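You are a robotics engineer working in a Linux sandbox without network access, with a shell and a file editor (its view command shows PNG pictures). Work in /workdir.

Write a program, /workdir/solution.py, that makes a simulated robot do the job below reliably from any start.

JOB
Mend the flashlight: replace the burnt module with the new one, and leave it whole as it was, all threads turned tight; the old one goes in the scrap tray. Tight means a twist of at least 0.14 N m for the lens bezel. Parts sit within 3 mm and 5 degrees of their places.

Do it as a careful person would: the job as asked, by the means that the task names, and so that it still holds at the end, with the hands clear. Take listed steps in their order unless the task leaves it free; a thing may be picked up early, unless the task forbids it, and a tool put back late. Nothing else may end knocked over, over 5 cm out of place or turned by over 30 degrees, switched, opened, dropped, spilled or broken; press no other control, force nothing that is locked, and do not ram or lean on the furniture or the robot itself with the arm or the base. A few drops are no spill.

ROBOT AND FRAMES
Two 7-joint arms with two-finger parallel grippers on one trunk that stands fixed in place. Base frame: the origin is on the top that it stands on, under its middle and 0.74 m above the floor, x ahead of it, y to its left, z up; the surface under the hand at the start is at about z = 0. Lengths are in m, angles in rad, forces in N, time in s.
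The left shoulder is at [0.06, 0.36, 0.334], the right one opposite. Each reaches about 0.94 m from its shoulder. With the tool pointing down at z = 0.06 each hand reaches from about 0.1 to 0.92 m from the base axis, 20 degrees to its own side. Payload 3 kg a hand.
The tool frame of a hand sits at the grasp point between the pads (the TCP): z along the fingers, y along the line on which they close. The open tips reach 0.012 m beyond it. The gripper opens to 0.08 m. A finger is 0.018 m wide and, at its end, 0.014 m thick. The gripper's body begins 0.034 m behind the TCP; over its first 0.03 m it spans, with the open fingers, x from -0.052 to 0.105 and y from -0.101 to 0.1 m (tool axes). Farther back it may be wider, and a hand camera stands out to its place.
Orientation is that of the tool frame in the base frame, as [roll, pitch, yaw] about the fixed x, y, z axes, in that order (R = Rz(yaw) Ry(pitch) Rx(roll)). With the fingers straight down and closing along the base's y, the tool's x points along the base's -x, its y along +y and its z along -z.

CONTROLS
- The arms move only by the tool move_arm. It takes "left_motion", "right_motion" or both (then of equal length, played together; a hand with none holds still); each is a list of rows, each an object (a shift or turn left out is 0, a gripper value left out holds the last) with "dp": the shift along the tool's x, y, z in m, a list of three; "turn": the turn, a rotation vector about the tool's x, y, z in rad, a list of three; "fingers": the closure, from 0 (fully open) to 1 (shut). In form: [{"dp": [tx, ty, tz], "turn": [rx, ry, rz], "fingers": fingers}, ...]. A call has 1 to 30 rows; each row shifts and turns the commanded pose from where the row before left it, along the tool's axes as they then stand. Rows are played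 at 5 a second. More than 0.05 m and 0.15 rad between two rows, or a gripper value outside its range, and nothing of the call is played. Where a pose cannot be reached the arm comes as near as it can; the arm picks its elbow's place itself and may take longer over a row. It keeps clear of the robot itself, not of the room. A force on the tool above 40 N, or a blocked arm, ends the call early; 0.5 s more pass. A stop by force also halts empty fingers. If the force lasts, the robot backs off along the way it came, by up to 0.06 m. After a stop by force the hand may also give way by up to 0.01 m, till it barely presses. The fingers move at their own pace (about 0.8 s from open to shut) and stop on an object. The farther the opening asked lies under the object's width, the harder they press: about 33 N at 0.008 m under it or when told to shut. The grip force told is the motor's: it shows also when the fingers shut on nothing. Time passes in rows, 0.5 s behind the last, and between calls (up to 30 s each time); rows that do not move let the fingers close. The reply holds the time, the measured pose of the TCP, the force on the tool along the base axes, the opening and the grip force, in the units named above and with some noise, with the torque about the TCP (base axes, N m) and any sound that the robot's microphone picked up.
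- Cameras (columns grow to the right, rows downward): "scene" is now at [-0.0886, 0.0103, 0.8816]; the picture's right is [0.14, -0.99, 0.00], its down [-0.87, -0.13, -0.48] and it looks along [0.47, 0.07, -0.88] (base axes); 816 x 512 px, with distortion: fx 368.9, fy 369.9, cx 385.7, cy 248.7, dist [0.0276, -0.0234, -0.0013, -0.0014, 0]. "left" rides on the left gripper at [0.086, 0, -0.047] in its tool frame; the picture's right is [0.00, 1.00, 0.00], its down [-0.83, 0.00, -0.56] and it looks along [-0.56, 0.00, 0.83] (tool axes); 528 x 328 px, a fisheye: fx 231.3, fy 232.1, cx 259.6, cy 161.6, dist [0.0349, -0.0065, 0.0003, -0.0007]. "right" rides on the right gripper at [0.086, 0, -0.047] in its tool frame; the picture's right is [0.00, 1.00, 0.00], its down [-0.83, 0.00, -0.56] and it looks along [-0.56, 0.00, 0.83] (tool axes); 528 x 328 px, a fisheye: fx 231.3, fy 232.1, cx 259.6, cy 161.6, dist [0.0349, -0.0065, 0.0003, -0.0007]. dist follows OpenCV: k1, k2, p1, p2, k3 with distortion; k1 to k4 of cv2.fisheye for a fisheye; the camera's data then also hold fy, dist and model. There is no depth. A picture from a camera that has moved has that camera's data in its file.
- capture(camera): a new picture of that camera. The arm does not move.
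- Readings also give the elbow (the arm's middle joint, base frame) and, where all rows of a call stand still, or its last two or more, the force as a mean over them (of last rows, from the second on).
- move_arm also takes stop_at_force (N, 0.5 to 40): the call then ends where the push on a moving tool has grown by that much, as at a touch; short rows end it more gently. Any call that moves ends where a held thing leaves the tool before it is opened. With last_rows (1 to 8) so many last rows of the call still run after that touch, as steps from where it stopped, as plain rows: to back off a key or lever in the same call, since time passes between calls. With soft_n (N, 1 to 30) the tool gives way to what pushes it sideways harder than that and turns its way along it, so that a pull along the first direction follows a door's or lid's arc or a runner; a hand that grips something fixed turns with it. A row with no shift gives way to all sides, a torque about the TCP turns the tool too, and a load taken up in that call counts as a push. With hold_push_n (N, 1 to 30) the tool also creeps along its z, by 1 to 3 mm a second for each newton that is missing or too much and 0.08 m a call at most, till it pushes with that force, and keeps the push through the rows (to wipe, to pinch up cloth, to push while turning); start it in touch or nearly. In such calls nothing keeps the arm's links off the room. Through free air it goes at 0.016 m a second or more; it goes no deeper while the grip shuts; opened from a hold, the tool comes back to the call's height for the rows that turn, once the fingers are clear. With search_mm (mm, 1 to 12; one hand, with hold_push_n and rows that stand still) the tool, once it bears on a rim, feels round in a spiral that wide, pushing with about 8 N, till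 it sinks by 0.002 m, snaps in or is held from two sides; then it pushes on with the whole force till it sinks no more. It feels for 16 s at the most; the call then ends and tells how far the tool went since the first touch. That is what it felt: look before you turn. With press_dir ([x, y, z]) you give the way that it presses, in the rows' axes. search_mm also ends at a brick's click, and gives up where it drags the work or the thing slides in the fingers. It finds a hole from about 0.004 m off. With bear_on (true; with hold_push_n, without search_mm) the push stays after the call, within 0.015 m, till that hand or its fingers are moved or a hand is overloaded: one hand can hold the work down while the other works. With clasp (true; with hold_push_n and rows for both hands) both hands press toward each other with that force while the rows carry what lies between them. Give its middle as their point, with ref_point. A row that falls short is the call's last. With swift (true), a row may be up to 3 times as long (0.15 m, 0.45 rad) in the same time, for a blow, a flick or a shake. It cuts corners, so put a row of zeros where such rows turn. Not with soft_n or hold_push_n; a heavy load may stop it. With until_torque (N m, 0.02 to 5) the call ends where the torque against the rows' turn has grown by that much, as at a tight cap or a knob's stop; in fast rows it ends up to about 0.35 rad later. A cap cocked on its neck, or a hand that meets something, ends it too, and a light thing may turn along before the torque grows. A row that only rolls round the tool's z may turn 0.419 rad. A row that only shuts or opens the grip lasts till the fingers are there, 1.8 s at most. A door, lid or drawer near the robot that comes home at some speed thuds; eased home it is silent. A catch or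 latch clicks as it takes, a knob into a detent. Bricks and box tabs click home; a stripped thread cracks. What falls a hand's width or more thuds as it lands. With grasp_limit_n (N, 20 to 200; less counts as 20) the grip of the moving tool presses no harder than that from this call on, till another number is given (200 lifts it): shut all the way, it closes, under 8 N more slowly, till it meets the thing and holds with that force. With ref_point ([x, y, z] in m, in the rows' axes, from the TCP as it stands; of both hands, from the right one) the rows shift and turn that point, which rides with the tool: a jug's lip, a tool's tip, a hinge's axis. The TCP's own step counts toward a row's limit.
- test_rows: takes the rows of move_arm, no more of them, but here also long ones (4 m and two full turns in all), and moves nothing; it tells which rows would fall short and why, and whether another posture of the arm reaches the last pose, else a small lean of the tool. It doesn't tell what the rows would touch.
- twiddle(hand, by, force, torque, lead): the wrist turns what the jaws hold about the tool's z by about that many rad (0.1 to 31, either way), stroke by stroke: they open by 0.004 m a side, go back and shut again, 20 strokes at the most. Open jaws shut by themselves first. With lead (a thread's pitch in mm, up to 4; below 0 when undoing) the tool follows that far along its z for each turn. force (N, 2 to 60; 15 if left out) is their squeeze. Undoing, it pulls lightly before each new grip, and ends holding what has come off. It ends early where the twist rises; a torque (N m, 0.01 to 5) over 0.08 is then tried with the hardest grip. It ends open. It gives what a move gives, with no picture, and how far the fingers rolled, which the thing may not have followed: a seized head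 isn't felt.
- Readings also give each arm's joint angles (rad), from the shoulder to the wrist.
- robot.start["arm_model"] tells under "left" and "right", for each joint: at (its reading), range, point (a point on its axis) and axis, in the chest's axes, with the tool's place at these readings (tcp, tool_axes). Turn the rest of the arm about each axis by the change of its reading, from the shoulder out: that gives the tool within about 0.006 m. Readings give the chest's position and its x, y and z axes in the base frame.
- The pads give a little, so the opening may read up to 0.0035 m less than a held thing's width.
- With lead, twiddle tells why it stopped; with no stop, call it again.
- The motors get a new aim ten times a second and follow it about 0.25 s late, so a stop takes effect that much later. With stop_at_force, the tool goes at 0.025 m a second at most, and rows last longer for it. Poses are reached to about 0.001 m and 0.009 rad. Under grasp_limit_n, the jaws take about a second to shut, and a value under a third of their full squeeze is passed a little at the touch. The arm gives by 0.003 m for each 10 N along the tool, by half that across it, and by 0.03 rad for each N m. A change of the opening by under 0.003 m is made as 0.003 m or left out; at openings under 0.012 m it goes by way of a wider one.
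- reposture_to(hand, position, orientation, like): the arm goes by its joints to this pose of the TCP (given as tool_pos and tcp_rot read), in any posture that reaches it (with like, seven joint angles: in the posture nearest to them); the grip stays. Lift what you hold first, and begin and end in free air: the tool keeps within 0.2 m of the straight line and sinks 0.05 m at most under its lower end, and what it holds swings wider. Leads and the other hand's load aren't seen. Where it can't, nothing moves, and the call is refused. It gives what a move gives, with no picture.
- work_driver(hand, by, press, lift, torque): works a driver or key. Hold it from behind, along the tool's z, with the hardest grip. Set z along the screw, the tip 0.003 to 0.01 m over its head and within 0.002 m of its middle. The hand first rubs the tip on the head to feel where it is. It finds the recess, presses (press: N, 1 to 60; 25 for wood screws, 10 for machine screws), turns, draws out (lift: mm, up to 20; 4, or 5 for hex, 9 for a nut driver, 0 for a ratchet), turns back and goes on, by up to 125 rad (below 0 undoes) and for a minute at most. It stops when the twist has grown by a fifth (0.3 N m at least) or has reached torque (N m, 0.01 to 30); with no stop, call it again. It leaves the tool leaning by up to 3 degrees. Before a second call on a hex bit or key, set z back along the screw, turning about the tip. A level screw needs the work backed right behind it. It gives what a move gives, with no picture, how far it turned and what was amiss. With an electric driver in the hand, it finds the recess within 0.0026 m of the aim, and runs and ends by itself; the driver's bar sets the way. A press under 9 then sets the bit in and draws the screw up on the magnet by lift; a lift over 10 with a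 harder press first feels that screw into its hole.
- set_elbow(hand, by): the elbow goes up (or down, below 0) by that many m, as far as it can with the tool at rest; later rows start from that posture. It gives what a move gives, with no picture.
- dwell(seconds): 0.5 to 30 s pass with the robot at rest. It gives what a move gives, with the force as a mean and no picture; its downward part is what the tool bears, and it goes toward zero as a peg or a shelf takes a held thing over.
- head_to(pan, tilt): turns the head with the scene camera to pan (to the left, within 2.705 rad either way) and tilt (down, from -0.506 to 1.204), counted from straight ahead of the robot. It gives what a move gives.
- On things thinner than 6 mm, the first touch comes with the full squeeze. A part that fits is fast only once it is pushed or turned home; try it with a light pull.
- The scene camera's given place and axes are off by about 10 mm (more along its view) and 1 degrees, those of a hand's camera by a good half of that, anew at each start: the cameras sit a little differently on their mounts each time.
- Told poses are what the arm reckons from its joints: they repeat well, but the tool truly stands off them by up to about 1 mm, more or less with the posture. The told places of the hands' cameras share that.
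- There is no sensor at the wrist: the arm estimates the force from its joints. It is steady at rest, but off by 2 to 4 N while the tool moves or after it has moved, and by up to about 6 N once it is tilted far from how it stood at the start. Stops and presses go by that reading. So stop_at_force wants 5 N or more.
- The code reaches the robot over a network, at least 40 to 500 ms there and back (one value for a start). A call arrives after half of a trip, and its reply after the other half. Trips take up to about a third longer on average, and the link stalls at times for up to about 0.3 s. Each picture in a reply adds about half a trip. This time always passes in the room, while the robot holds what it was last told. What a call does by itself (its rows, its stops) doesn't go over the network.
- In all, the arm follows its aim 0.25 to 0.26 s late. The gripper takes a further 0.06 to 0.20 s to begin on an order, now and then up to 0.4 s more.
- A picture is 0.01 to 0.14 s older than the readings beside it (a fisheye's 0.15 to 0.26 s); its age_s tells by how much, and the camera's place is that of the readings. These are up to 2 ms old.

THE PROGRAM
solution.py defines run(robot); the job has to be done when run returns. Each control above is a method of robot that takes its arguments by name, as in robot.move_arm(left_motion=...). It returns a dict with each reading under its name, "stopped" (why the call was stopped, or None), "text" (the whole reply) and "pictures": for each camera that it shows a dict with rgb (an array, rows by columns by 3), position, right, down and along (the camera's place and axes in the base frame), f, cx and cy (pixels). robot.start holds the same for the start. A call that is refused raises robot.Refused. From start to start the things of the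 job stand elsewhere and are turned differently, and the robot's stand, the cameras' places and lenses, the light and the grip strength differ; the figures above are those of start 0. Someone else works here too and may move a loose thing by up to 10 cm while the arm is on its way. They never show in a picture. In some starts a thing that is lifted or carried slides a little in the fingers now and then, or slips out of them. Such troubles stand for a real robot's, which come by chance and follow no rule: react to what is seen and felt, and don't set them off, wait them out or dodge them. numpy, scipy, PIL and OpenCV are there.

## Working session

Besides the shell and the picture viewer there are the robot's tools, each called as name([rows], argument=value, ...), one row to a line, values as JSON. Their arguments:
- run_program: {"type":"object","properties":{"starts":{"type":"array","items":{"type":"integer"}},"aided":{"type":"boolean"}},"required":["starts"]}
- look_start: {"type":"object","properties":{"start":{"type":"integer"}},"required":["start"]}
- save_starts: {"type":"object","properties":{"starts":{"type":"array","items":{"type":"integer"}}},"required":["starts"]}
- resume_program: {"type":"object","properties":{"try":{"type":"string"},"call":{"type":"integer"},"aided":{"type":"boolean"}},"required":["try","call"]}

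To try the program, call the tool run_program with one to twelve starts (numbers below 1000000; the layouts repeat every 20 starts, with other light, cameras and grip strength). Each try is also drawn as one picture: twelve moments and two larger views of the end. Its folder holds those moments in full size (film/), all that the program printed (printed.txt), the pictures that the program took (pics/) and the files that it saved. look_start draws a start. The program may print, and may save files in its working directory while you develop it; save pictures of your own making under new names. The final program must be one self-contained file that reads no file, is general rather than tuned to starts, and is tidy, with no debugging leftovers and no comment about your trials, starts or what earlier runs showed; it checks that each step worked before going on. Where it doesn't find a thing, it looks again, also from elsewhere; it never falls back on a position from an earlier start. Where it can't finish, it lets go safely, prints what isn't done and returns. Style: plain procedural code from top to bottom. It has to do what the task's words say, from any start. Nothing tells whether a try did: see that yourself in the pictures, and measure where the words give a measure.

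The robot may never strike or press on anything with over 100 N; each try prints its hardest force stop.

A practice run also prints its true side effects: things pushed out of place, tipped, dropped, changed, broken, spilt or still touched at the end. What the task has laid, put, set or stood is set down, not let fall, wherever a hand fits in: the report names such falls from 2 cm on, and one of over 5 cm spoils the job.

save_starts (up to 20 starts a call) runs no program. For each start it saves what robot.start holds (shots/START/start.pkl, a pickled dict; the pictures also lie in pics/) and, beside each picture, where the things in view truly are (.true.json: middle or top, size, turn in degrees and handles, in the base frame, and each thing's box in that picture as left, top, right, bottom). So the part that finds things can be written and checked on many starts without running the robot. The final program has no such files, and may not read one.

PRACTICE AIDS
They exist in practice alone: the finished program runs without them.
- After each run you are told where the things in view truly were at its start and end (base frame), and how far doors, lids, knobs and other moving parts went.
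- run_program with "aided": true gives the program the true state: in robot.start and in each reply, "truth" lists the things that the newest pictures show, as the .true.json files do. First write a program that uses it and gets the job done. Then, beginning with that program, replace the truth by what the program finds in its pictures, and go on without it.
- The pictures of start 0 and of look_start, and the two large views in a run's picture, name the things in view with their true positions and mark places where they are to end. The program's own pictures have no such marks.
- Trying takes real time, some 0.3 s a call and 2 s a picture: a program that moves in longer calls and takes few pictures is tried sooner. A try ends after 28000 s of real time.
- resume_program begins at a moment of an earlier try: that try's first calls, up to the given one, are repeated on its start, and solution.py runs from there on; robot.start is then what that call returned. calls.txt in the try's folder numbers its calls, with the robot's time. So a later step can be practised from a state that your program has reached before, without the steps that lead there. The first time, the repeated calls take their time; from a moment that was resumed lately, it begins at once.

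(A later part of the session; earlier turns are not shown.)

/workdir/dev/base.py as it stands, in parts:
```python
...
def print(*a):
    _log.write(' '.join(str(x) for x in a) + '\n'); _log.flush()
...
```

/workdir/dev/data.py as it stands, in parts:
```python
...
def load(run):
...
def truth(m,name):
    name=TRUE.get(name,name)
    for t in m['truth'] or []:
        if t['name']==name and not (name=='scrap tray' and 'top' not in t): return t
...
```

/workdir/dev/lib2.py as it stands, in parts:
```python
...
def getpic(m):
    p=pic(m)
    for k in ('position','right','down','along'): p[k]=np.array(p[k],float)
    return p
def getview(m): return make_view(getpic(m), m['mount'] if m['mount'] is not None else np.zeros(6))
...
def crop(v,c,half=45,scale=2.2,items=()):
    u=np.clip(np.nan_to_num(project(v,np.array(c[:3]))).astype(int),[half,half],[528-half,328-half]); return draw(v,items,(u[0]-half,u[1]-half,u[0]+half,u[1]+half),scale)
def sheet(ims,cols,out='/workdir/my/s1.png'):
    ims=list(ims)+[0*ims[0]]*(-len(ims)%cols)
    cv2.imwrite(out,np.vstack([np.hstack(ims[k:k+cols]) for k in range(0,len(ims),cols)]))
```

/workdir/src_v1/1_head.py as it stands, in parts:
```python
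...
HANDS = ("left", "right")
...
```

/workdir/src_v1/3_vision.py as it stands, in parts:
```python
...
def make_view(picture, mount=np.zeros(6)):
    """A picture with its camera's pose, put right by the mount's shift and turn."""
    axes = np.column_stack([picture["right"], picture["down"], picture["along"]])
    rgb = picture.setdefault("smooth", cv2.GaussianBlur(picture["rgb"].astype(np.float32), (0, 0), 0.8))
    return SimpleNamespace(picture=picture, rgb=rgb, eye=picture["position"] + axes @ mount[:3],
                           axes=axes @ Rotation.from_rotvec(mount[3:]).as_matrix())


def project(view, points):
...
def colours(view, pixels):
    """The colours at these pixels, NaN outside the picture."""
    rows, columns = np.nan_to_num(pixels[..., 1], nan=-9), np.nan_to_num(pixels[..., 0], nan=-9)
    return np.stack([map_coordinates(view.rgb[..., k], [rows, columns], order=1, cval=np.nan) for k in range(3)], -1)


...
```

```bash
cd /workdir && ls src dev && find . -name 'build.sh' ; cat src/build.sh; wc -l src/*.py && cat src/0_dev.py src/1_head.py src/2_motion.py
```

```text
dev:
base.py
cal1.py
cal2.py
cal3.py
data.py
e1.py
e10.py
e11.py
e12.py
e2.py
e3.py
e4.py
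e5.py
e6.py
e7.py
e8.py
e9.py
ev1.py
ev10.py
ev11.py
ev2.py
ev3.py
ev4.py
ev5.py
ev6.py
ev7.py
ev8.py
ev9.py
geo.py
kin.py
lay.py
lib2.py
mounts.pkl
p0_dev.py
p1_head.py
p2_motion.py
p3_plan.py
p4_truth.py
p5_task_aided.py
plantest.py
q2_vision.py
q2b_models.py
sheet.py
summ.py
t1.py
v1.py
vlib.py

src:
0_dev.py
1_head.py
2_motion.py
3_vision.py
4_room.py
5_look.py
6_job.py
build.sh
x_topple.py
./src/build.sh
./src_v1/build.sh
#!/bin/sh
cd /workdir/src
if [ "$1" = final ]; then cat [1-6]_*.py | grep -v '# DEV$' > ../solution.py; else cat [0-6]_*.py $1 > ../solution.py; fi
python3 -m pyflakes ../solution.py 2>/dev/null; python3 -m py_compile ../solution.py && wc -l ../solution.py
   17 src/0_dev.py
   58 src/1_head.py
  116 src/2_motion.py
  169 src/3_vision.py
  176 src/4_room.py
  160 src/5_look.py
  230 src/6_job.py
   46 src/x_topple.py
  972 total
import pickle as _pk
_log = open("log.txt", "w")
def dev(*a):
    import numpy as _n
    _log.write(" ".join(str(_n.round(x, 4)) if isinstance(x, (float, _n.ndarray)) else str(x) for x in a) + "\n"); _log.flush()
def log_move(job, hand):
    r = job.reading
    extra = [l for l in r["text"].split("\n") if not l.startswith(("left_", "right_", "chest", "head", "t:", "left joints", "right joints", "stops so far", "stopped"))]
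    dev("   mv", hand[0], r["t"], r[hand + "_tool_pos"], "F", r[hand + "_force"], "Mz", r[hand + "_moment"][2], "w", r[hand + "_gripper_width"], "q", [round(q, 1) for q in r[hand + "_joint angles"]], ("STOP " + r["stopped"][:90]) if r["stopped"] else "", ("NOTE %s" % extra) if extra else "")
def record(job, camera, r):
    import inspect
    tag = "/".join(f.function for f in inspect.stack()[2:4])
    with open("meta.pkl", "ab") as f:
        _pk.dump({"camera": camera, "tag": tag, "truth": r.get("truth"), "pic": {k: v for k, v in r["pictures"][camera].items() if k != "rgb"},
                  "mount": job.mounts.get(camera), "lamp": job.lamp, "parts": dict(job.parts), "tops": dict(job.tops), "state": {k: getattr(job, k, None) for k in ("tray", "leaflet", "cartons", "holder_yaw")}, "step": getattr(job, "step", None),
                  "read": {k: v for k, v in job.reading.items() if k not in ("pictures", "truth", "text", "arm_model")}}, f)
    dev("  pic", camera, tag, " | ".join("%s %s %s" % (t["name"][:4], t["centre"], t["tilt"]) for t in r.get("truth") or [] if t["name"] in ("lens bezel", "reflector", "burnt module", "new module")))
"""Mends a flashlight: bezel and reflector off, burnt module to the scrap tray, new module in, all back on and tight."""
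import math
from types import SimpleNamespace

import cv2
import numpy as np
from scipy.ndimage import distance_transform_edt, map_coordinates
from scipy.optimize import least_squares
from scipy.spatial.transform import Rotation

HANDS = ("left", "right")
SHOULDER = {"left": np.array([0.06, 0.36]), "right": np.array([0.06, -0.36])}
SIDE = {"left": 1.0, "right": -1.0}
UP = np.array([0.0, 0.0, 1.0])
TRAVEL_Z, OVERVIEW_Z, REST_Z = 0.225, 0.31, 0.40
HOVER = 0.065
WRIST_SWING, STROKE = 2.3, 4.1

MAT_Z, TRAY_FLOOR_Z, TRAY_RIM_Z, NECK_Z = 0.002, 0.006, 0.030, 0.130
TRAY_HALF, CARTON_HALF = np.array([0.060, 0.050]), np.array([0.120, 0.100, 0.075])
LEAFLET_LEAN, LEAFLET_LENGTH, LEAFLET_WIDTH = 0.52, 0.31, 0.50
THREAD_PITCH, THREAD_ANGLE, BEZEL_TIGHT_Z = 0.0015, 6 * math.pi, 0.1415

# seat: height of the part's middle on the flashlight; grip: TCP above that middle; gap: opening to take it with;
# slack: how far above its seat it may seem to stop and still be in
PARTS = {
    "bezel": SimpleNamespace(radius=0.028, height=0.043, seat=0.146, grip=0.0065, gap=0.080, slack=0.0035),
    "reflector": SimpleNamespace(radius=0.022, height=0.028, seat=0.144, grip=0.004, gap=0.068, slack=0.005),
    "burnt module": SimpleNamespace(radius=0.011, height=0.022, seat=0.131, grip=0.0125, gap=0.044, slack=0.005),
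    "new module": SimpleNamespace(radius=0.011, height=0.022, seat=0.131, grip=0.0125, gap=0.044, slack=0.005),
}


class Unfinished(Exception):
    """A step did not work, even after trying again."""


def wrap(angle):
    return (angle + math.pi) % (2 * math.pi) - math.pi


def unit(vector):
    return vector / np.linalg.norm(vector, axis=-1, keepdims=True)


def spin(angle):
    return Rotation.from_euler("z", angle).as_matrix()


def at_height(point, z):
    return np.array([point[0], point[1], z])


def apart(one, other):
    """The distance on the table's plane."""
    return np.linalg.norm(np.asarray(one)[..., :2] - np.asarray(other)[..., :2], axis=-1)


# ---------------------------------------------------------------- moving the hands

def tool_axes(yaw, lean=0.0):
    """Fingers down, hand camera toward the robot at yaw 0; a lean above 0 raises the camera."""
    return spin(yaw) @ np.diag([-1.0, 1.0, -1.0]) @ Rotation.from_euler("y", lean).as_matrix()


def tool_pose(job, hand):
    axes = Rotation.from_euler("xyz", job.reading[hand + "_tcp_rot"]).as_matrix()
    return np.array(job.reading[hand + "_tool_pos"], float), axes


def yaw_and_lean(axes):
    return math.atan2(-axes[0, 1], axes[1, 1]), math.atan2(axes[2, 0], -axes[2, 2])


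def middle_yaw(hand, point):
    """The yaw that puts the last joint in the middle of its range when the hand is at this point."""
    dx, dy = np.asarray(point)[:2] - SHOULDER[hand]
    return math.atan2(dy, dx) - SIDE[hand] * math.pi / 4


def wrist_angle(job, hand):
    position, axes = tool_pose(job, hand)
    return wrap(yaw_and_lean(axes)[0] - middle_yaw(hand, position))


def play(job, hand, rows, **options):
    """Plays the rows; returns why they were stopped, or None."""
    for first in range(0, len(rows), 30):
        job.reading = job.robot.move_arm(**{hand + "_motion": rows[first:first + 30]}, **options)
        log_move(job, hand)  # DEV
        if job.reading["stopped"]:
            return job.reading["stopped"]
    return None


def move(job, hand, target, yaw, lean=0.0, step=0.035, **options):
    """Goes along a straight line, easing in and out, and never takes the wrist through its end stop."""
    position, axes = tool_pose(job, hand)
    yaw_now, lean_now = yaw_and_lean(axes)
    sweep = wrap(yaw - middle_yaw(hand, target)) + middle_yaw(hand, target) - wrist_angle(job, hand) - middle_yaw(hand, position)
    askew = Rotation.from_matrix(axes.T @ tool_axes(yaw_now, lean_now)).as_rotvec()
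    way = np.asarray(target, float) - position
    count = max(1, math.ceil(max(np.linalg.norm(way) / step, (abs(sweep) + abs(lean - lean_now) + np.linalg.norm(askew)) / 0.12)))
    pace = np.array([0.3, 0.7] + [1.0] * (count - 2) + [0.7, 0.3] if count > 2 else [1.0] * count)
    rows, done = [], 0.0
    for share in pace / pace.sum():
        done += share
        after = tool_axes(yaw_now + done * sweep, lean_now + done * (lean - lean_now)) @ Rotation.from_rotvec((done - 1) * askew).as_matrix()
        rows.append({"dp": (axes.T @ way * share).tolist(), "turn": Rotation.from_matrix(axes.T @ after).as_rotvec().tolist()})
        axes = after
    return play(job, hand, rows, **options)


def roll(job, hand, by, z, step, **options):
    """Turns the upright hand about its own axis (clockwise from above if by is above 0) while it goes to the height z."""
    count = max(1, math.ceil(abs(by) / step))
    drop = tool_pose(job, hand)[0][2] - z
    return play(job, hand, [{"dp": [0.0, 0.0, drop / count], "turn": [0.0, 0.0, by / count]}] * count, **options)


def miss(job, hand, target):
    return np.linalg.norm(tool_pose(job, hand)[0] - target)


def settle(job, hand, target, yaw, lean=0.0):
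    """Takes out what a move has left over."""
    for _ in range(2):
        if miss(job, hand, target) > 0.0006:
            move(job, hand, target, yaw, lean, step=0.005)


def set_gap(job, hand, gap, **options):
    play(job, hand, [{"fingers": 1.0 - gap / 0.08}], **options)


def holds(job, hand, width):
    return abs(job.reading[hand + "_gripper_width"] - width + 0.001) < 0.003 and job.reading[hand + "_finger_force"] > 8


def rise(job, hand, z):
    """Backs off along the fingers if the hand leans near the table, then goes straight up."""
    position, axes = tool_pose(job, hand)
    yaw, lean = yaw_and_lean(axes)
    stopped = None
    if abs(lean) > 0.1 and position[2] < 0.07:
        position = position - axes[:, 2] * (0.09 - position[2]) / math.cos(lean)
        stopped = move(job, hand, position, yaw, lean, step=0.02)
    if not stopped and position[2] < z - 0.005:
        stopped = move(job, hand, at_height(position, z), yaw, lean, step=0.025)
    return stopped


def rest(job, hand):
    place = np.array([0.40, SIDE[hand] * 0.58, REST_Z])
    if miss(job, hand, place) > 0.02:
        rise(job, hand, 0.33)
        for point in (at_height((tool_pose(job, hand)[0] + place) / 2, REST_Z), place):
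            move(job, hand, point, middle_yaw(hand, place), step=0.045)


def travel(job, hand, target, yaw, lean=0.0):
    """Goes to a pose over the top of everything on the mat, with the other hand out of the way; tells if it got there."""
    rest(job, HANDS[1 - HANDS.index(hand)])
    if apart(tool_pose(job, hand)[0], target) < 0.012 and np.allclose(tool_pose(job, hand)[1], tool_axes(yaw, lean), atol=0.05):
        return not move(job, hand, target, yaw, lean, step=0.025) and miss(job, hand, target) < 0.005
    if abs(tool_pose(job, hand)[0][1]) > 0.45:
        middle = middle_yaw(hand, target)
        move(job, hand, [0.42, SIDE[hand] * 0.22, 0.37], middle + wrap(yaw - middle) / 2, step=0.045)
    stopped = rise(job, hand, TRAVEL_Z) or move(job, hand, at_height(target, max(TRAVEL_Z, target[2])), yaw, lean)
    if not stopped and target[2] < TRAVEL_Z:
        stopped = move(job, hand, target, yaw, lean, step=0.025)
    return not stopped and miss(job, hand, target) < 0.005
```

```bash
cd /workdir && ls runs | tail -20; for r in runs/021_start4 runs/021_start13; do echo == $r; grep -n -E '^(RIGHT|PUT|DOWN|MISSED|LOST|AWAY)|STOP|NOTE' $r/log.txt | cut -c1-230 | grep -v 'push on' | awk '{k=$0; sub(/^[0-9]+:/,"",k); print}' | sed -n '10,75p' | cut -c1-200; done | head -90
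```

```text
017_start30
017_start32
017_start33
017_start35
018_start23
019_start40
019_start41
019_start42
019_start44
019_start45
019_start46
019_start47
019_start48
019_start49
019_start50
019_start51
019_start52
020_start8
021_start13
021_start4
== runs/021_start4
158:RIGHT bezel 0 left [ 0.3786 -0.2878  0.0302] 3.8397 -0.44 0.8 0.0526
168:PUT bezel mat [ 0.3797 -0.293   0.041 ] (np.float64(3.490658503988659), 0.8) 0.0033
176:   mv l 276.0 [0.3788, -0.2938, 0.041] F [1.6, 1.6, 0.6] Mz -0.09 w 0.0555 q [1.0, 1.1, 0.5, 1.2, -1.3, 1.3, -0.9] STOP stopped in row 14 (left hand): the force on the tool changed by as much as w
177:DOWN bezel [0. 0.] -0.0
182:   mv l 280.4 [0.3357, -0.3085, 0.1277] F [2.9, 2.1, -1.5] Mz -0.27 w 0.0794 q [1.0, 1.0, 0.6, 1.3, -1.3, 1.4, -0.9]  NOTE ['left hand out of reach, approached as far as the arm can: row 3 (row 3:
183:   mv l 281.4 [0.3363, -0.3077, 0.1287] F [2.8, 1.4, -0.9] Mz -0.17 w 0.0794 q [1.0, 1.0, 0.6, 1.3, -1.3, 1.4, -0.9]  NOTE ['left hand out of reach, approached as far as the arm can: row 2 (row 2:
185:   mv l 282.4 [0.3364, -0.3077, 0.1287] F [2.9, 1.4, -0.9] Mz -0.16 w 0.0794 q [1.0, 1.0, 0.6, 1.3, -1.3, 1.4, -0.9]  NOTE ['left hand out of reach, approached as far as the arm can: row 1 (row 1:
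186:   mv l 283.5 [0.3364, -0.3077, 0.1287] F [2.8, 1.5, -0.9] Mz -0.18 w 0.0794 q [1.0, 1.0, 0.6, 1.3, -1.3, 1.4, -0.9]  NOTE ['left hand out of reach, approached as far as the arm can: row 2 (row 2:
189:   mv l 285.2 [0.3364, -0.3077, 0.1287] F [2.7, 1.5, -1.0] Mz -0.18 w 0.0794 q [1.0, 1.0, 0.6, 1.3, -1.3, 1.4, -0.9]  NOTE ['left hand out of reach, approached as far as the arm can: row 1 (row 1:
190:   mv l 286.1 [0.3364, -0.3077, 0.1287] F [2.8, 1.5, -1.1] Mz -0.17 w 0.0794 q [1.0, 1.0, 0.6, 1.3, -1.3, 1.4, -0.9]  NOTE ['left hand out of reach, approached as far as the arm can: row 1 (row 1:
191:   mv l 286.9 [0.3364, -0.3077, 0.1287] F [2.8, 1.6, -1.0] Mz -0.18 w 0.0794 q [1.0, 1.0, 0.6, 1.3, -1.3, 1.4, -0.9]  NOTE ['left hand out of reach, approached as far as the arm can: row 1 (row 1:
192:   mv l 287.7 [0.3364, -0.3077, 0.1287] F [2.7, 1.4, -1.0] Mz -0.18 w 0.0794 q [1.0, 1.0, 0.6, 1.3, -1.3, 1.4, -0.9]  NOTE ['left hand out of reach, approached as far as the arm can: row 1 (row 1:
193:   mv l 288.5 [0.3364, -0.3077, 0.1287] F [2.8, 1.4, -1.3] Mz -0.17 w 0.0794 q [1.0, 1.0, 0.6, 1.3, -1.3, 1.4, -0.9]  NOTE ['left hand out of reach, approached as far as the arm can: row 1 (row 1:
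196:   mv r 295.6 [0.3848, -0.3083, 0.1967] F [0.1, 0.3, 0.2] Mz 0.01 w 0.0802 q [-0.2, -0.5, 0.4, 2.9, 0.3, 0.7, 1.0] STOP stopped in row 5 (left hand): the force on the tool passed its limit at 48 N
198:   mv l 296.8 [0.3348, -0.3017, 0.1161] F [1.3, 0.1, -23.7] Mz -0.35 w 0.0794 q [1.0, 1.0, 0.6, 1.3, -1.2, 1.4, -1.0]  NOTE ['left hand out of reach, approached as far as the arm can: row 2 (row 2
199:   mv l 297.6 [0.3356, -0.3011, 0.1169] F [1.1, -1.6, -25.7] Mz -0.34 w 0.0794 q [1.0, 1.0, 0.6, 1.3, -1.2, 1.5, -1.0]  NOTE ['left hand out of reach, approached as far as the arm can: row 1 (row 
200:   mv l 298.4 [0.3356, -0.301, 0.1169] F [1.2, -1.6, -25.3] Mz -0.31 w 0.0794 q [1.0, 1.0, 0.6, 1.3, -1.2, 1.5, -1.0]  NOTE ['left hand out of reach, approached as far as the arm can: row 1 (row 1
201:   mv l 299.2 [0.3351, -0.3006, 0.1173] F [1.8, -2.7, -26.1] Mz -0.31 w 0.0794 q [1.0, 1.0, 0.6, 1.3, -1.2, 1.5, -1.0]  NOTE ['left hand out of reach, approached as far as the arm can: row 1 (row 
202:   mv l 300.1 [0.3352, -0.3006, 0.1172] F [2.0, -2.7, -26.2] Mz -0.3 w 0.0794 q [1.0, 1.0, 0.6, 1.3, -1.2, 1.5, -1.0]  NOTE ['left hand out of reach, approached as far as the arm can: row 1 (row 1
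205:   mv r 306.5 [0.3838, -0.3079, 0.1992] F [-1.2, 8.8, 29.4] Mz -0.32 w 0.0802 q [0.1, -0.5, 0.1, 2.9, 0.1, 0.7, -0.8]  NOTE ['right hand out of reach, approached as far as the arm can: row 3 (row 
207:   mv l 307.5 [0.3323, -0.2987, 0.1093] F [1.3, -9.1, -32.0] Mz -0.31 w 0.0794 q [1.0, 1.0, 0.6, 1.3, -1.2, 1.5, -1.0]  NOTE ['left hand out of reach, approached as far as the arm can: row 1 (row 
208:   mv l 308.3 [0.3324, -0.2988, 0.1094] F [1.3, -9.3, -31.9] Mz -0.31 w 0.0794 q [1.0, 1.0, 0.6, 1.3, -1.2, 1.5, -1.0]  NOTE ['left hand out of reach, approached as far as the arm can: row 1 (row 
209:   mv l 309.1 [0.332, -0.299, 0.1095] F [1.4, -9.6, -32.2] Mz -0.41 w 0.0794 q [1.0, 1.0, 0.6, 1.3, -1.2, 1.5, -1.0]  NOTE ['left hand out of reach, approached as far as the arm can: row 1 (row 1:
210:   mv l 309.9 [0.332, -0.299, 0.1095] F [1.6, -9.5, -32.1] Mz -0.41 w 0.0794 q [1.0, 1.0, 0.6, 1.3, -1.2, 1.5, -1.0]  NOTE ['left hand out of reach, approached as far as the arm can: row 1 (row 1:
211:   mv l 310.8 [0.332, -0.299, 0.1095] F [1.5, -9.5, -32.3] Mz -0.41 w 0.0794 q [1.0, 1.0, 0.6, 1.3, -1.2, 1.5, -1.0]  NOTE ['left hand out of reach, approached as far as the arm can: row 1 (row 1:
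213:   mv r 314.4 [0.3801, -0.3014, 0.2195] F [1.3, 28.1, 1.8] Mz -1.55 w 0.0794 q [0.0, -0.5, 0.2, 2.9, 0.1, 0.7, -1.7] STOP stopped in row 11 (left hand): the force on the tool passed its limit at 5
215:RIGHT bezel 1 right [ 0.3845 -0.3073  0.0364] 0.3514 0.65 -0.5 0.0496
216:   mv r 315.9 [0.3813, -0.3001, 0.2209] F [-0.4, 3.6, 1.2] Mz -0.22 w 0.0802 q [0.1, -0.5, 0.2, 2.9, 0.1, 0.7, -1.7]  NOTE ['the right upper arm leant on something, up to 24 N']
217:   mv l 316.7 [0.3362, -0.3045, 0.1292] F [3.5, -1.9, -3.1] Mz 0.07 w 0.0794 q [1.1, 1.1, 0.5, 1.1, -1.2, 1.6, -1.1]  NOTE ['left hand out of reach, approached as far as the arm can: row 1 (row 1:
218:   mv l 317.6 [0.3361, -0.3045, 0.1292] F [3.4, -1.9, -3.0] Mz 0.05 w 0.0794 q [1.0, 1.1, 0.5, 1.1, -1.2, 1.6, -1.1]  NOTE ['left hand out of reach, approached as far as the arm can: row 1 (row 1:
219:   mv l 318.4 [0.3361, -0.3045, 0.1292] F [3.5, -1.8, -2.7] Mz 0.06 w 0.0794 q [1.0, 1.1, 0.5, 1.1, -1.2, 1.6, -1.1]  NOTE ['left hand out of reach, approached as far as the arm can: row 1 (row 1:
220:   mv l 319.2 [0.336, -0.3038, 0.1293] F [3.5, -3.0, -2.4] Mz 0.02 w 0.0794 q [1.0, 1.1, 0.5, 1.1, -1.2, 1.6, -1.1]  NOTE ['left hand out of reach, approached as far as the arm can: row 1 (row 1: 
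221:   mv l 320.1 [0.3361, -0.3039, 0.1293] F [3.0, -3.2, -3.0] Mz 0.04 w 0.0794 q [1.0, 1.1, 0.5, 1.1, -1.2, 1.6, -1.1]  NOTE ['left hand out of reach, approached as far as the arm can: row 1 (row 1:
222:   mv r 320.8 [0.3815, -0.2998, 0.2212] F [-0.2, 1.0, -0.2] Mz -0.13 w 0.0802 q [0.1, -0.5, 0.2, 2.9, 0.1, 0.7, -1.7] STOP stopped in row 1 (left hand): the arm was blocked (forearm on the other a
223:AWAY bezel [ 0.3815 -0.2998  0.2212] [ 0.4215 -0.2938  0.0881]
224:RIGHT reflector 0 left [ 0.2636 -0.271   0.0232] 0.0 -0.44 0.8 0.0465
225:   mv l 322.1 [0.3366, -0.3034, 0.1294] F [3.6, 0.8, -1.0] Mz 0.06 w 0.0676 q [1.1, 1.1, 0.5, 1.1, -1.2, 1.6, -1.1]  NOTE ['the right upper arm leant on something, up to 5 N']
226:   mv r 324.1 [0.3809, -0.2996, 0.3303] F [0.6, -0.8, -0.4] Mz -0.08 w 0.0802 q [0.1, -0.7, 0.1, 2.7, 0.1, 1.1, -1.7]  NOTE ['the right upper arm leant on something, up to 13 N']
227:   mv r 325.4 [0.3822, -0.3107, 0.3354] F [1.4, -1.7, 0.0] Mz -0.15 w 0.0802 q [0.1, -0.7, 0.1, 2.7, 0.1, 1.1, -1.6] STOP stopped in row 4 (left hand): the arm was blocked (arm near the other arm)
229:   mv l 329.8 [0.3363, -0.3038, 0.1302] F [2.8, 1.3, 0.2] Mz 0.02 w 0.0676 q [1.1, 1.1, 0.5, 1.1, -1.2, 1.6, -1.1]  NOTE ['left hand out of reach, approached as far as the arm can: row 1 (row 1: t
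230:   mv l 330.8 [0.3363, -0.3038, 0.13] F [2.8, 1.4, 0.2] Mz 0.01 w 0.0676 q [1.1, 1.1, 0.5, 1.1, -1.2, 1.6, -1.1]  NOTE ['left hand out of reach, approached as far as the arm can: row 2 (row 2: the
231:   mv l 331.6 [0.3363, -0.3038, 0.1304] F [2.7, 0.3, -1.0] Mz 0.06 w 0.0676 q [1.0, 1.1, 0.5, 1.1, -1.2, 1.6, -1.1]  NOTE ['left hand out of reach, approached as far as the arm can: row 1 (row 1: 
232:   mv l 332.7 [0.3363, -0.3037, 0.13] F [2.5, 0.2, -1.2] Mz 0.07 w 0.0676 q [1.0, 1.1, 0.5, 1.1, -1.2, 1.6, -1.1]  NOTE ['left hand out of reach, approached as far as the arm can: row 2 (row 2: th
234:AWAY reflector [ 0.3517 -0.2959  0.1415] [ 0.2359 -0.271   0.082 ]
235:RIGHT burnt module 0 right [0.2672 0.0658 0.0202] 1.9199 -0.44 0.8 0.0444
248:PUT burnt module mat [0.2531 0.0843 0.0216] (np.float64(1.9198621771937625), 0.8) -0.0045
256:   mv r 380.1 [0.2534, 0.0838, 0.0211] F [-0.7, 0.5, -0.9] Mz 0.03 w 0.0209 q [1.3, 0.7, 0.0, 1.9, -0.4, 1.3, -0.3] STOP stopped in row 14 (right hand): the force on the tool changed by as much as
257:DOWN burnt module [0. 0.] -0.0005
262:   mv r 384.1 [0.2352, 0.1359, 0.0749] F [-1.2, -0.2, -1.1] Mz 0.19 w 0.0437 q [1.3, 0.7, 0.0, 1.7, -0.4, 1.4, -0.3]  NOTE ['right hand out of reach, approached as far as the arm can: row 1 (row 1
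263:   mv r 385.0 [0.2352, 0.1362, 0.0751] F [-1.1, -0.1, -1.1] Mz 0.17 w 0.0437 q [1.3, 0.7, 0.0, 1.7, -0.4, 1.4, -0.3]  NOTE ['right hand out of reach, approached as far as the arm can: row 1 (row 1
264:   mv r 385.8 [0.2352, 0.1362, 0.0752] F [-1.1, -0.1, -1.1] Mz 0.16 w 0.0437 q [1.3, 0.7, 0.0, 1.7, -0.4, 1.4, -0.3]  NOTE ['right hand out of reach, approached as far as the arm can: row 1 (row 1
266:   mv r 386.8 [0.2352, 0.1362, 0.0752] F [-1.1, -0.1, -1.2] Mz 0.18 w 0.0437 q [1.3, 0.7, 0.0, 1.7, -0.4, 1.4, -0.3]  NOTE ['right hand out of reach, approached as far as the arm can: row 1 (row 1
267:   mv r 388.7 [0.2437, 0.118, 0.0873] F [0.0, -1.1, -0.5] Mz 0.04 w 0.0437 q [1.8, 0.7, -0.5, 1.8, -0.1, 1.4, -0.5]  NOTE ['right hand out of reach, approached as far as the arm can: row 3 (row 3:
270:   mv r 390.9 [0.2437, 0.118, 0.0872] F [0.0, -1.1, -0.5] Mz 0.04 w 0.0798 q [1.8, 0.7, -0.5, 1.8, -0.1, 1.4, -0.5]  NOTE ['right hand out of reach, approached as far as the arm can: row 1 (row 1:
271:   mv r 392.0 [0.2437, 0.118, 0.0872] F [0.0, -1.1, -0.5] Mz 0.02 w 0.0798 q [1.8, 0.7, -0.5, 1.8, -0.1, 1.4, -0.5]  NOTE ['right hand out of reach, approached as far as the arm can: row 2 (row 2:
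272:   mv r 393.0 [0.2437, 0.118, 0.0872] F [0.1, -1.2, -0.5] Mz 0.05 w 0.0798 q [1.8, 0.7, -0.5, 1.8, -0.1, 1.4, -0.5]  NOTE ['right hand out of reach, approached as far as the arm can: row 2 (row 2:
274:   mv r 394.0 [0.2437, 0.118, 0.0872] F [0.1, -1.1, -0.5] Mz 0.03 w 0.0798 q [1.8, 0.7, -0.5, 1.8, -0.1, 1.4, -0.5]  NOTE ['right hand out of reach, approached as far as the arm can: row 1 (row 1:
275:   mv r 394.8 [0.2437, 0.118, 0.0872] F [0.1, -1.1, -0.5] Mz 0.01 w 0.0798 q [1.8, 0.7, -0.5, 1.8, -0.1, 1.4, -0.5]  NOTE ['right hand out of reach, approached as far as the arm can: row 1 (row 1:
282:RIGHT burnt module 1 right [0.2558 0.0808 0.0206] 1.9201 -0.3 0.8 0.0563
290:PUT burnt module mat [0.2531 0.0843 0.0224] (np.float64(1.9198621771937625), 0.8) -0.0037
298:   mv r 439.0 [0.2524, 0.0846, 0.0217] F [-0.9, -0.3, 1.0] Mz 0.15 w 0.0205 q [1.4, 0.7, -0.1, 1.9, -0.4, 1.2, -0.4] STOP stopped in row 14 (right hand): the force on the tool changed by as much a
299:DOWN burnt module [0. 0.] -0.0007
304:   mv r 442.9 [0.2343, 0.1361, 0.0757] F [0.8, -1.3, -1.5] Mz -0.12 w 0.0437 q [1.5, 0.7, -0.1, 1.7, -0.3, 1.4, -0.4]  NOTE ['right hand out of reach, approached as far as the arm can: row 1 (row 
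305:   mv r 443.7 [0.2345, 0.1362, 0.0766] F [0.3, -1.5, -1.4] Mz 0.01 w 0.0437 q [1.5, 0.7, -0.1, 1.7, -0.3, 1.4, -0.4]  NOTE ['right hand out of reach, approached as far as the arm can: row 1 (row 1
306:   mv r 444.5 [0.2345, 0.1361, 0.0765] F [0.3, -1.5, -1.4] Mz 0.02 w 0.0437 q [1.5, 0.7, -0.1, 1.7, -0.3, 1.4, -0.4]  NOTE ['right hand out of reach, approached as far as the arm can: row 1 (row 1
308:   mv r 445.5 [0.2345, 0.1362, 0.0766] F [0.3, -1.5, -1.4] Mz -0.02 w 0.0437 q [1.5, 0.7, -0.1, 1.7, -0.3, 1.4, -0.4]  NOTE ['right hand out of reach, approached as far as the arm can: row 1 (row 
== runs/021_start13
154:RIGHT bezel 0 left [ 0.3752 -0.1868  0.0302] 4.3633 -0.44 0.8 0.0536
163:PUT bezel mat [ 0.3799 -0.1925  0.041 ] (np.float64(3.6651914291880923), 0.8) 0.0132
169:   mv l 295.8 [0.3798, -0.193, 0.0413] F [1.1, 0.6, 2.8] Mz -0.1 w 0.0559 q [1.2, 0.8, 0.1, 1.7, -1.0, 1.1, -0.7] STOP stopped in row 14 (left hand): the force on the tool changed by as much as wa
170:DOWN bezel [0. 0.] 0.0003
175:   mv l 300.7 [0.3401, -0.2158, 0.1111] F [0.6, 0.4, 1.6] Mz -0.11 w 0.0798 q [1.2, 0.7, 0.1, 1.7, -0.9, 1.2, -0.8]  NOTE ['left hand out of reach, approached as far as the arm can: row 3 (row 3: 
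193:RIGHT bezel 1 left [ 0.373  -0.1878  0.0376] 3.6671 -0.3 0.8 0.0588
202:MISSED bezel [ 0.373  -0.188   0.0374] 0.0
209:RIGHT reflector 0 left [ 0.2606 -0.1694  0.0232] 6.1087 -0.44 0.8 0.0468
216:PUT reflector mat [ 0.3994 -0.1616  0.0329] (np.float64(3.490658503988659), 0.8) -0.0139
225:   mv l 408.6 [0.3996, -0.162, 0.0345] F [1.2, -2.6, 4.4] Mz 0.27 w 0.0437 q [1.1, 0.8, 0.0, 1.8, -1.2, 0.9, -0.7] STOP stopped in row 13 (left hand): the force on the tool changed by as much as w
226:DOWN reflector [0. 0.] 0.0016
231:   mv l 414.1 [0.356, -0.1778, 0.158] F [0.2, 0.9, 1.5] Mz -0.07 w 0.0676 q [1.1, 0.5, 0.1, 1.9, -1.0, 1.1, -0.9]  NOTE ['left hand out of reach, approached as far as the arm can: row 5 (row 5: th
249:RIGHT reflector 1 right [ 0.3966 -0.1534  0.0304] 0.3466 0.65 -0.5 0.0402
261:PUT reflector mat [ 0.4042 -0.1634  0.0308] (np.float64(1.3962634015954636), -0.5) -0.0069
267:   mv r 497.6 [0.404, -0.1635, 0.0316] F [-0.2, -1.5, -1.1] Mz 0.02 w 0.0432 q [0.5, 0.3, 0.0, 2.6, 1.9, 0.4, -2.7] STOP stopped in row 13 (right hand): the force on the tool changed by as much as
268:DOWN reflector [0. 0.] 0.0008
294:RIGHT reflector 2 left [ 0.3996 -0.1696  0.0232] 0.1745 -0.44 0.8 0.0436
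304:PUT reflector mat [ 0.3994 -0.1616  0.0329] (np.float64(3.490658503988659), 0.8) -0.0139
312:   mv l 588.7 [0.3987, -0.1625, 0.0339] F [0.7, -0.6, 2.7] Mz 0.05 w 0.0437 q [1.7, 0.9, -0.6, 1.9, -0.7, 0.6, -1.0] STOP stopped in row 13 (left hand): the force on the tool changed by as much as
313:DOWN reflector [0. 0.] 0.001
318:   mv l 593.8 [0.3555, -0.1777, 0.1441] F [2.4, 0.9, 1.7] Mz -0.08 w 0.0676 q [1.8, 0.6, -0.6, 2.0, -0.7, 0.8, -1.0]  NOTE ['left hand out of reach, approached as far as the arm can: row 4 (row 4:
336:RIGHT reflector 3 right [ 0.4016 -0.1674  0.0304] 0.3436 0.65 -0.5 0.0352
```

```bash
cd /workdir && cat dev/data.py; python3 dev/summ.py 017 018 019 | grep -E '^merit'; grep -c 'other arm' runs/01[789]*/log.txt | grep -v ':0'; cat > dev/f1.py <<'E'
from lib2 import *
for run in ('021_start4','021_start13'):
    M=load(run)
    for i,m in enumerate(M):
        if m['step'] and m['step'][1]=='data':
            n=m['step'][0]; t=truth(m,{'bezel':'lens bezel'}.get(n,n))
            print(run,i,m['camera'],m['tag'][:18],n,m['tops'][n].round(2),t and (t['centre'],t['tilt'],t['yaw']))
E
cd dev && python3 f1.py | cut -c1-130 | awk 'NR%3==1'
```

```text
import pickle, glob, os, re, numpy as np, cv2
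def load(run):
    out=[]
    with open(run+'/meta.pkl','rb') as f:
        while True:
            try: out.append(pickle.load(f))
            except EOFError: break
    files=sorted(p for p in glob.glob(run+'/pics/*.png') if not os.path.basename(p).startswith('000_'))
    files.sort(key=lambda p:int(os.path.basename(p).split('_')[0]))
    assert len(files)==len(out),(run,len(files),len(out))
    for m,p in zip(out,files):
        m['file']=p
    return out
def pic(m):
    d=dict(m['pic']); d['rgb']=cv2.imread(m['file'])[...,::-1].copy(); return d
TRUE = {"bezel": "lens bezel", "reflector": "reflector", "burnt module": "burnt module", "new module": "new module"}
def truth(m,name):
    name=TRUE.get(name,name)
    for t in m['truth'] or []:
        if t['name']==name and not (name=='scrap tray' and 'top' not in t): return t
RUNS=sorted(glob.glob('/workdir/runs/016_*')+glob.glob('/workdir/runs/017_*'))Traceback (most recent call last):
  File "/workdir/dev/summ.py", line 21, in <module>
    if n[0] or n[1] or n[-1]>0.0025: ev.append(l)
               ~^^^
IndexError: list index out of range
Traceback (most recent call last):
  File "/workdir/dev/f1.py", line 3, in <module>
    M=load(run)
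  File "/workdir/dev/data.py", line 4, in load
    with open(run+'/meta.pkl','rb') as f:
         ~~~~^^^^^^^^^^^^^^^^^^^^^^
FileNotFoundError: [Errno 2] No such file or directory: '021_start4/meta.pkl'
```

```bash
cd /workdir && python3 dev/summ.py 018 019 | grep -E '^merit'; grep -c 'other arm' runs/01[789]*/log.txt | grep -v ':0'; cd dev; sed -i "s#M=load(run)#M=load('/workdir/runs/'+run)#" f1.py;  python3 f1.py | cut -c1-130 | awk 'NR%3==1'
```

```text
merit BRING                n= 92 [-0.6   4.5  22.9  28.68 29.9 ]
merit PUT                  n= 77 [-1.8   3.96 25.6  29.7  29.9 ]
021_start4 16 left run/<module> bezel [-0.94 -0.34  0.  ] ([0.38, -0.309, 0.03], 90, 109.0)
021_start4 19 right views_round/run bezel [-0.94 -0.34  0.  ] ([0.38, -0.309, 0.03], 90, 109.0)
021_start4 22 right run/<module> burnt module [-0.34  0.94  0.  ] ([0.255, 0.083, 0.013], 90, -160.0)
021_start4 25 right views_round/run burnt module [-0.34  0.94  0.  ] ([0.255, 0.083, 0.013], 90, -160.0)
021_start4 28 right run/<module> burnt module [-0. -0. -1.] ([0.253, 0.085, 0.013], 180, 116.0)
021_start4 31 right views_round/run burnt module [-0. -0. -1.] ([0.253, 0.085, 0.013], 180, 116.0)
021_start13 16 left run/<module> bezel [-0.87 -0.5   0.  ] ([0.371, -0.189, 0.03], 90, 120.0)
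021_start13 19 left views_round/run bezel [-0.87 -0.5   0.  ] ([0.33, -0.238, 0.03], 90, -15.0)
021_start13 23 left run/<module> reflector [-0.94 -0.34  0.  ] ([0.392, -0.155, 0.024], 90, 110.0)
021_start13 26 left views_round/run reflector [-0.94 -0.34  0.  ] ([0.392, -0.155, 0.024], 90, 110.0)
021_start13 29 right run/<module> reflector [-0. -0. -1.] ([0.403, -0.169, 0.016], 180, -173.0)
021_start13 32 left views_round/run reflector [-0. -0. -1.] ([0.403, -0.169, 0.016], 180, -173.0)
021_start13 35 left run/<module> reflector [ 0.94  0.34 -0.  ] ([0.397, -0.169, 0.024], 90, -71.0)
021_start13 38 left views_round/run reflector [ 0.94  0.34 -0.  ] ([0.397, -0.169, 0.024], 90, -71.0)
021_start13 41 right run/<module> reflector [0. 0. 1.] ([0.404, -0.169, 0.016], 0, -83.0)
021_start13 44 left run/<module> burnt module [-0.5  -0.87  0.  ] ([0.423, 0.147, 0.013], 90, -30.0)
021_start13 47 left views_round/run burnt module [-0.5  -0.87  0.  ] ([0.423, 0.147, 0.013], 90, -30.0)
021_start13 50 left run/<module> burnt module [-0. -0. -1.] ([0.422, 0.144, 0.013], 180, -15.0)
021_start13 53 left views_round/run burnt module [-0. -0. -1.] ([0.422, 0.144, 0.013], 180, -15.0)
021_start13 56 right run/<module> burnt module [-0.17 -0.99 -0.  ] ([0.211, -0.205, 0.013], 90, -10.0)
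021_start13 59 left views_round/run burnt module [-0.17 -0.99 -0.  ] ([0.211, -0.205, 0.013], 90, -10.0)
021_start13 62 left run/<module> new module [-0.77 -0.64  0.  ] ([0.219, 0.007, 0.013], 90, -51.0)
021_start13 65 right views_round/run new module [-0.77 -0.64  0.  ] ([0.219, 0.007, 0.013], 90, -51.0)
```

```bash
cd /workdir/dev && cat > f2.py <<'E'
from lib2 import *
ims=[]
for run,groups in (('021_start13',[(16,22),(23,29),(29,35),(35,41),(44,50),(50,56),(62,68)]),('021_start4',[(22,28),(28,34)])):
    M=load('/workdir/runs/'+run)
    for a,b in groups:
        row=[]
        for m in M[a:b]:
            n=m['step'][0]; t=truth(m,n)
            row.append(crop(getview(m),t['centre'],40,2.2) if t and m['step'][1]=='data' else np.zeros((176,176,3),np.uint8))
        ims+=row+[0*row[0]]*(6-len(row))
sheet(ims,6)
E
python3 f2.py
```

```text
(no output)
```

View /workdir/my/s1.png

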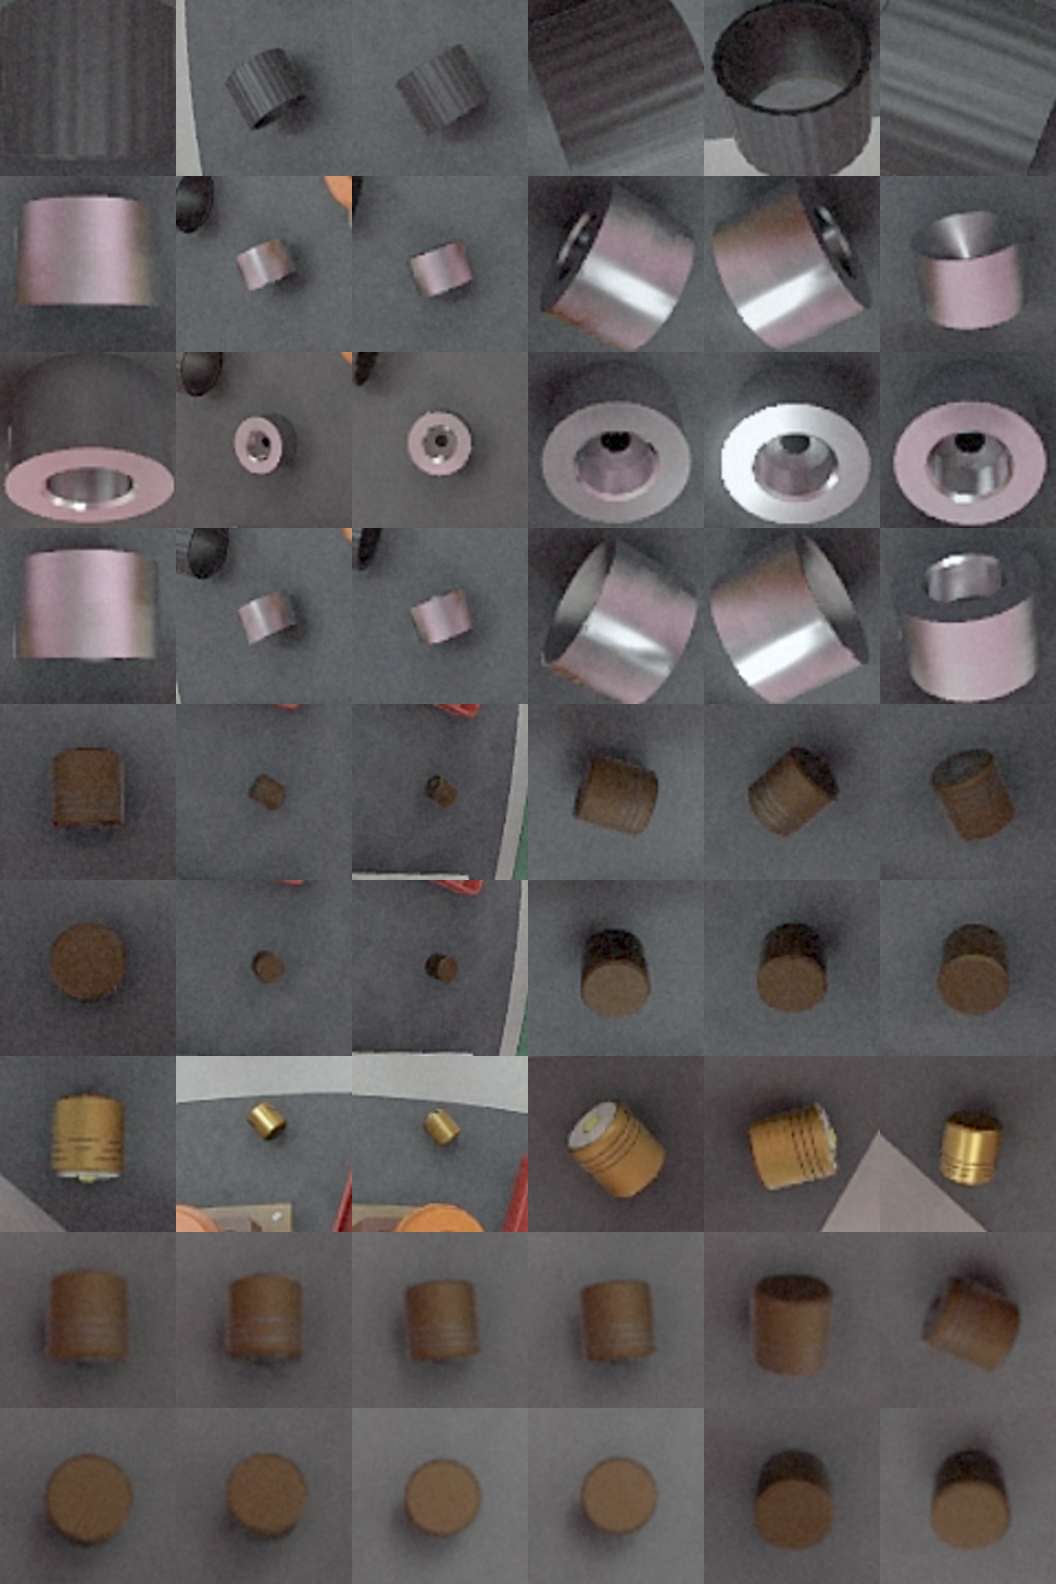

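```bash
cd /workdir && ls runs/021_start4; cat runs/021_start4/printed.txt | tail -5; grep -n -E '^(RIGHT|PUT|DOWN|MISSED|LOST|AWAY|TURNED_TO)|STOP' runs/021_start4/log.txt | sed -n '/RIGHT burnt module 1/,$p' | cut -c1-260; grep -h -o 'STOP.*' runs/01[6-9]*/log.txt | sed 's/row [0-9]*//' | cut -c1-70 | sort | uniq -c; grep -H -E '^LOST' runs/0*/log.txt | cut -c1-120
```

```text
bare.npy
calls.txt
film
film.png
log.txt
meta.pkl
pics
printed.txt
solution.py
282:RIGHT burnt module 1 right [0.2558 0.0808 0.0206] 1.9201 -0.3 0.8 0.0563
290:PUT burnt module mat [0.2531 0.0843 0.0224] (np.float64(1.9198621771937625), 0.8) -0.0037
298:   mv r 439.0 [0.2524, 0.0846, 0.0217] F [-0.9, -0.3, 1.0] Mz 0.15 w 0.0205 q [1.4, 0.7, -0.1, 1.9, -0.4, 1.2, -0.4] STOP stopped in row 14 (right hand): the force on the tool changed by as much as was asked; the 
299:DOWN burnt module [0. 0.] -0.0007
303:TURNED_TO burnt module [-0.1571  0.4246 -0.8917] {'name': 'burnt module', 'centre': [0.253, 0.085, 0.013], 'size': [0.022, 0.022, 0.022], 'yaw': 116.0, 'tilt': 180, 'foot_top_z': [0.002, 0.024]}
324:RIGHT burnt module 2 right [0.2542 0.0818 0.0202] 1.9199 -0.44 0.8 0.0447
332:PUT burnt module mat [0.2531 0.0843 0.0216] (np.float64(1.9198621771937625), 0.8) -0.0045
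334:   mv r 485.2 [0.2651, 0.051, 0.2184] F [1.0, -1.4, -0.6] Mz -0.1 w 0.0 q [2.0, -0.3, -0.9, 2.7, 0.4, 0.4, -1.2] STOP stopped in row 8 (right hand): the held thing left the tool; the commanded pose is now the NOTE ['heard: thud']
335:LOST burnt module [0.2651 0.051  0.2184]
337:RIGHT new module 0 left [ 0.2328 -0.1304  0.0202] 5.4105 -0.44 0.8 0.0444
348:PUT new module mat [ 0.4314 -0.1355  0.0216] (np.float64(4.014257279586958), 0.8) -0.0361
351:   mv l 517.8 [0.2402, -0.1101, 0.2249] F [0.7, 2.1, -0.3] Mz -0.35 w 0.0 q [0.2, -0.1, 1.0, 2.5, 0.1, 0.4, 0.1] STOP stopped in row 4 (left hand): the held thing left the tool; the commanded pose is now the  NOTE ['heard: thud']
352:LOST new module [ 0.2402 -0.1101  0.2249]
     90 STOP stopped in  (left hand): the force on the tool changed by as much
      2 STOP stopped in  (left hand): the held thing left the tool; the comman
     13 STOP stopped in  (left hand): the torque grew by the amount asked; the
     72 STOP stopped in  (right hand): the force on the tool changed by as muc
      2 STOP stopped in  (right hand): the held thing left the tool; the comma
     12 STOP stopped in  (right hand): the torque grew by the amount asked; th
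runs/017_start22/log.txt:LOST reflector at [0.2749 0.2306 0.1029]
runs/017_start33/log.txt:LOST bezel at [ 0.3749 -0.1889  0.1371]
runs/017_start35/log.txt:LOST new module at [0.2337 0.0216 0.0894]
runs/019_start45/log.txt:LOST new module [ 0.435  -0.0246  0.1961]
runs/020_start8/log.txt:LOST bezel [ 0.3795 -0.1814  0.2253]
runs/021_start4/log.txt:LOST burnt module [0.2651 0.051  0.2184]
runs/021_start4/log.txt:LOST new module [ 0.2402 -0.1101  0.2249]
```

```bash
cd /workdir/dev && cat > f3.py <<'E'
from lib2 import *
M=load('/workdir/runs/021_start13')
first={h:[m for m in M if m['camera']==h and m['tag'].startswith('overlook')][:2] for h in HANDS}
ims=[]
for i in (17,18,45):
    m=M[i]; v=getview(m); h=m['camera']
    ref=min(first[h],key=lambda r:np.linalg.norm(np.array(r['pic']['position'])-m['pic']['position']))
    r=make_view(getpic(ref),m['mount'])
    print(i,h,(r.eye-v.eye).round(3))
    s=np.arange(-0.45,0.45,0.002); g=np.stack(np.meshgrid(m['lamp'][0]+np.arange(0.25,-0.25,-0.002),m['lamp'][1]-s,0.01,indexing='ij'),-1)[:,:,0]
    a,b=colours(v,project(v,g)),colours(r,project(r,g))
    print(np.nanmedian(a/(b+1),axis=(0,1)))
    d=np.nan_to_num(np.abs(a-b)/(a+b+20).mean(-1,keepdims=True))
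    ims+=[(255*(np.nan_to_num(a[...,::-1])/255)**.6).astype(np.uint8),(255*(np.nan_to_num(b[...,::-1])/255)**.6).astype(np.uint8),np.clip(d*800,0,255).astype(np.uint8)]
sheet(ims,3)
E
python3 f3.py
```

```text
17 left [-0.    -0.     0.001]
[0.97012985 0.97106326 0.96946436]
18 left [ 0. -0.  0.]
[0.8949704 0.8939314 0.8921523]
45 left [-0.001 -0.001  0.001]
[0.9162735  0.91522014 0.9140233 ]
```

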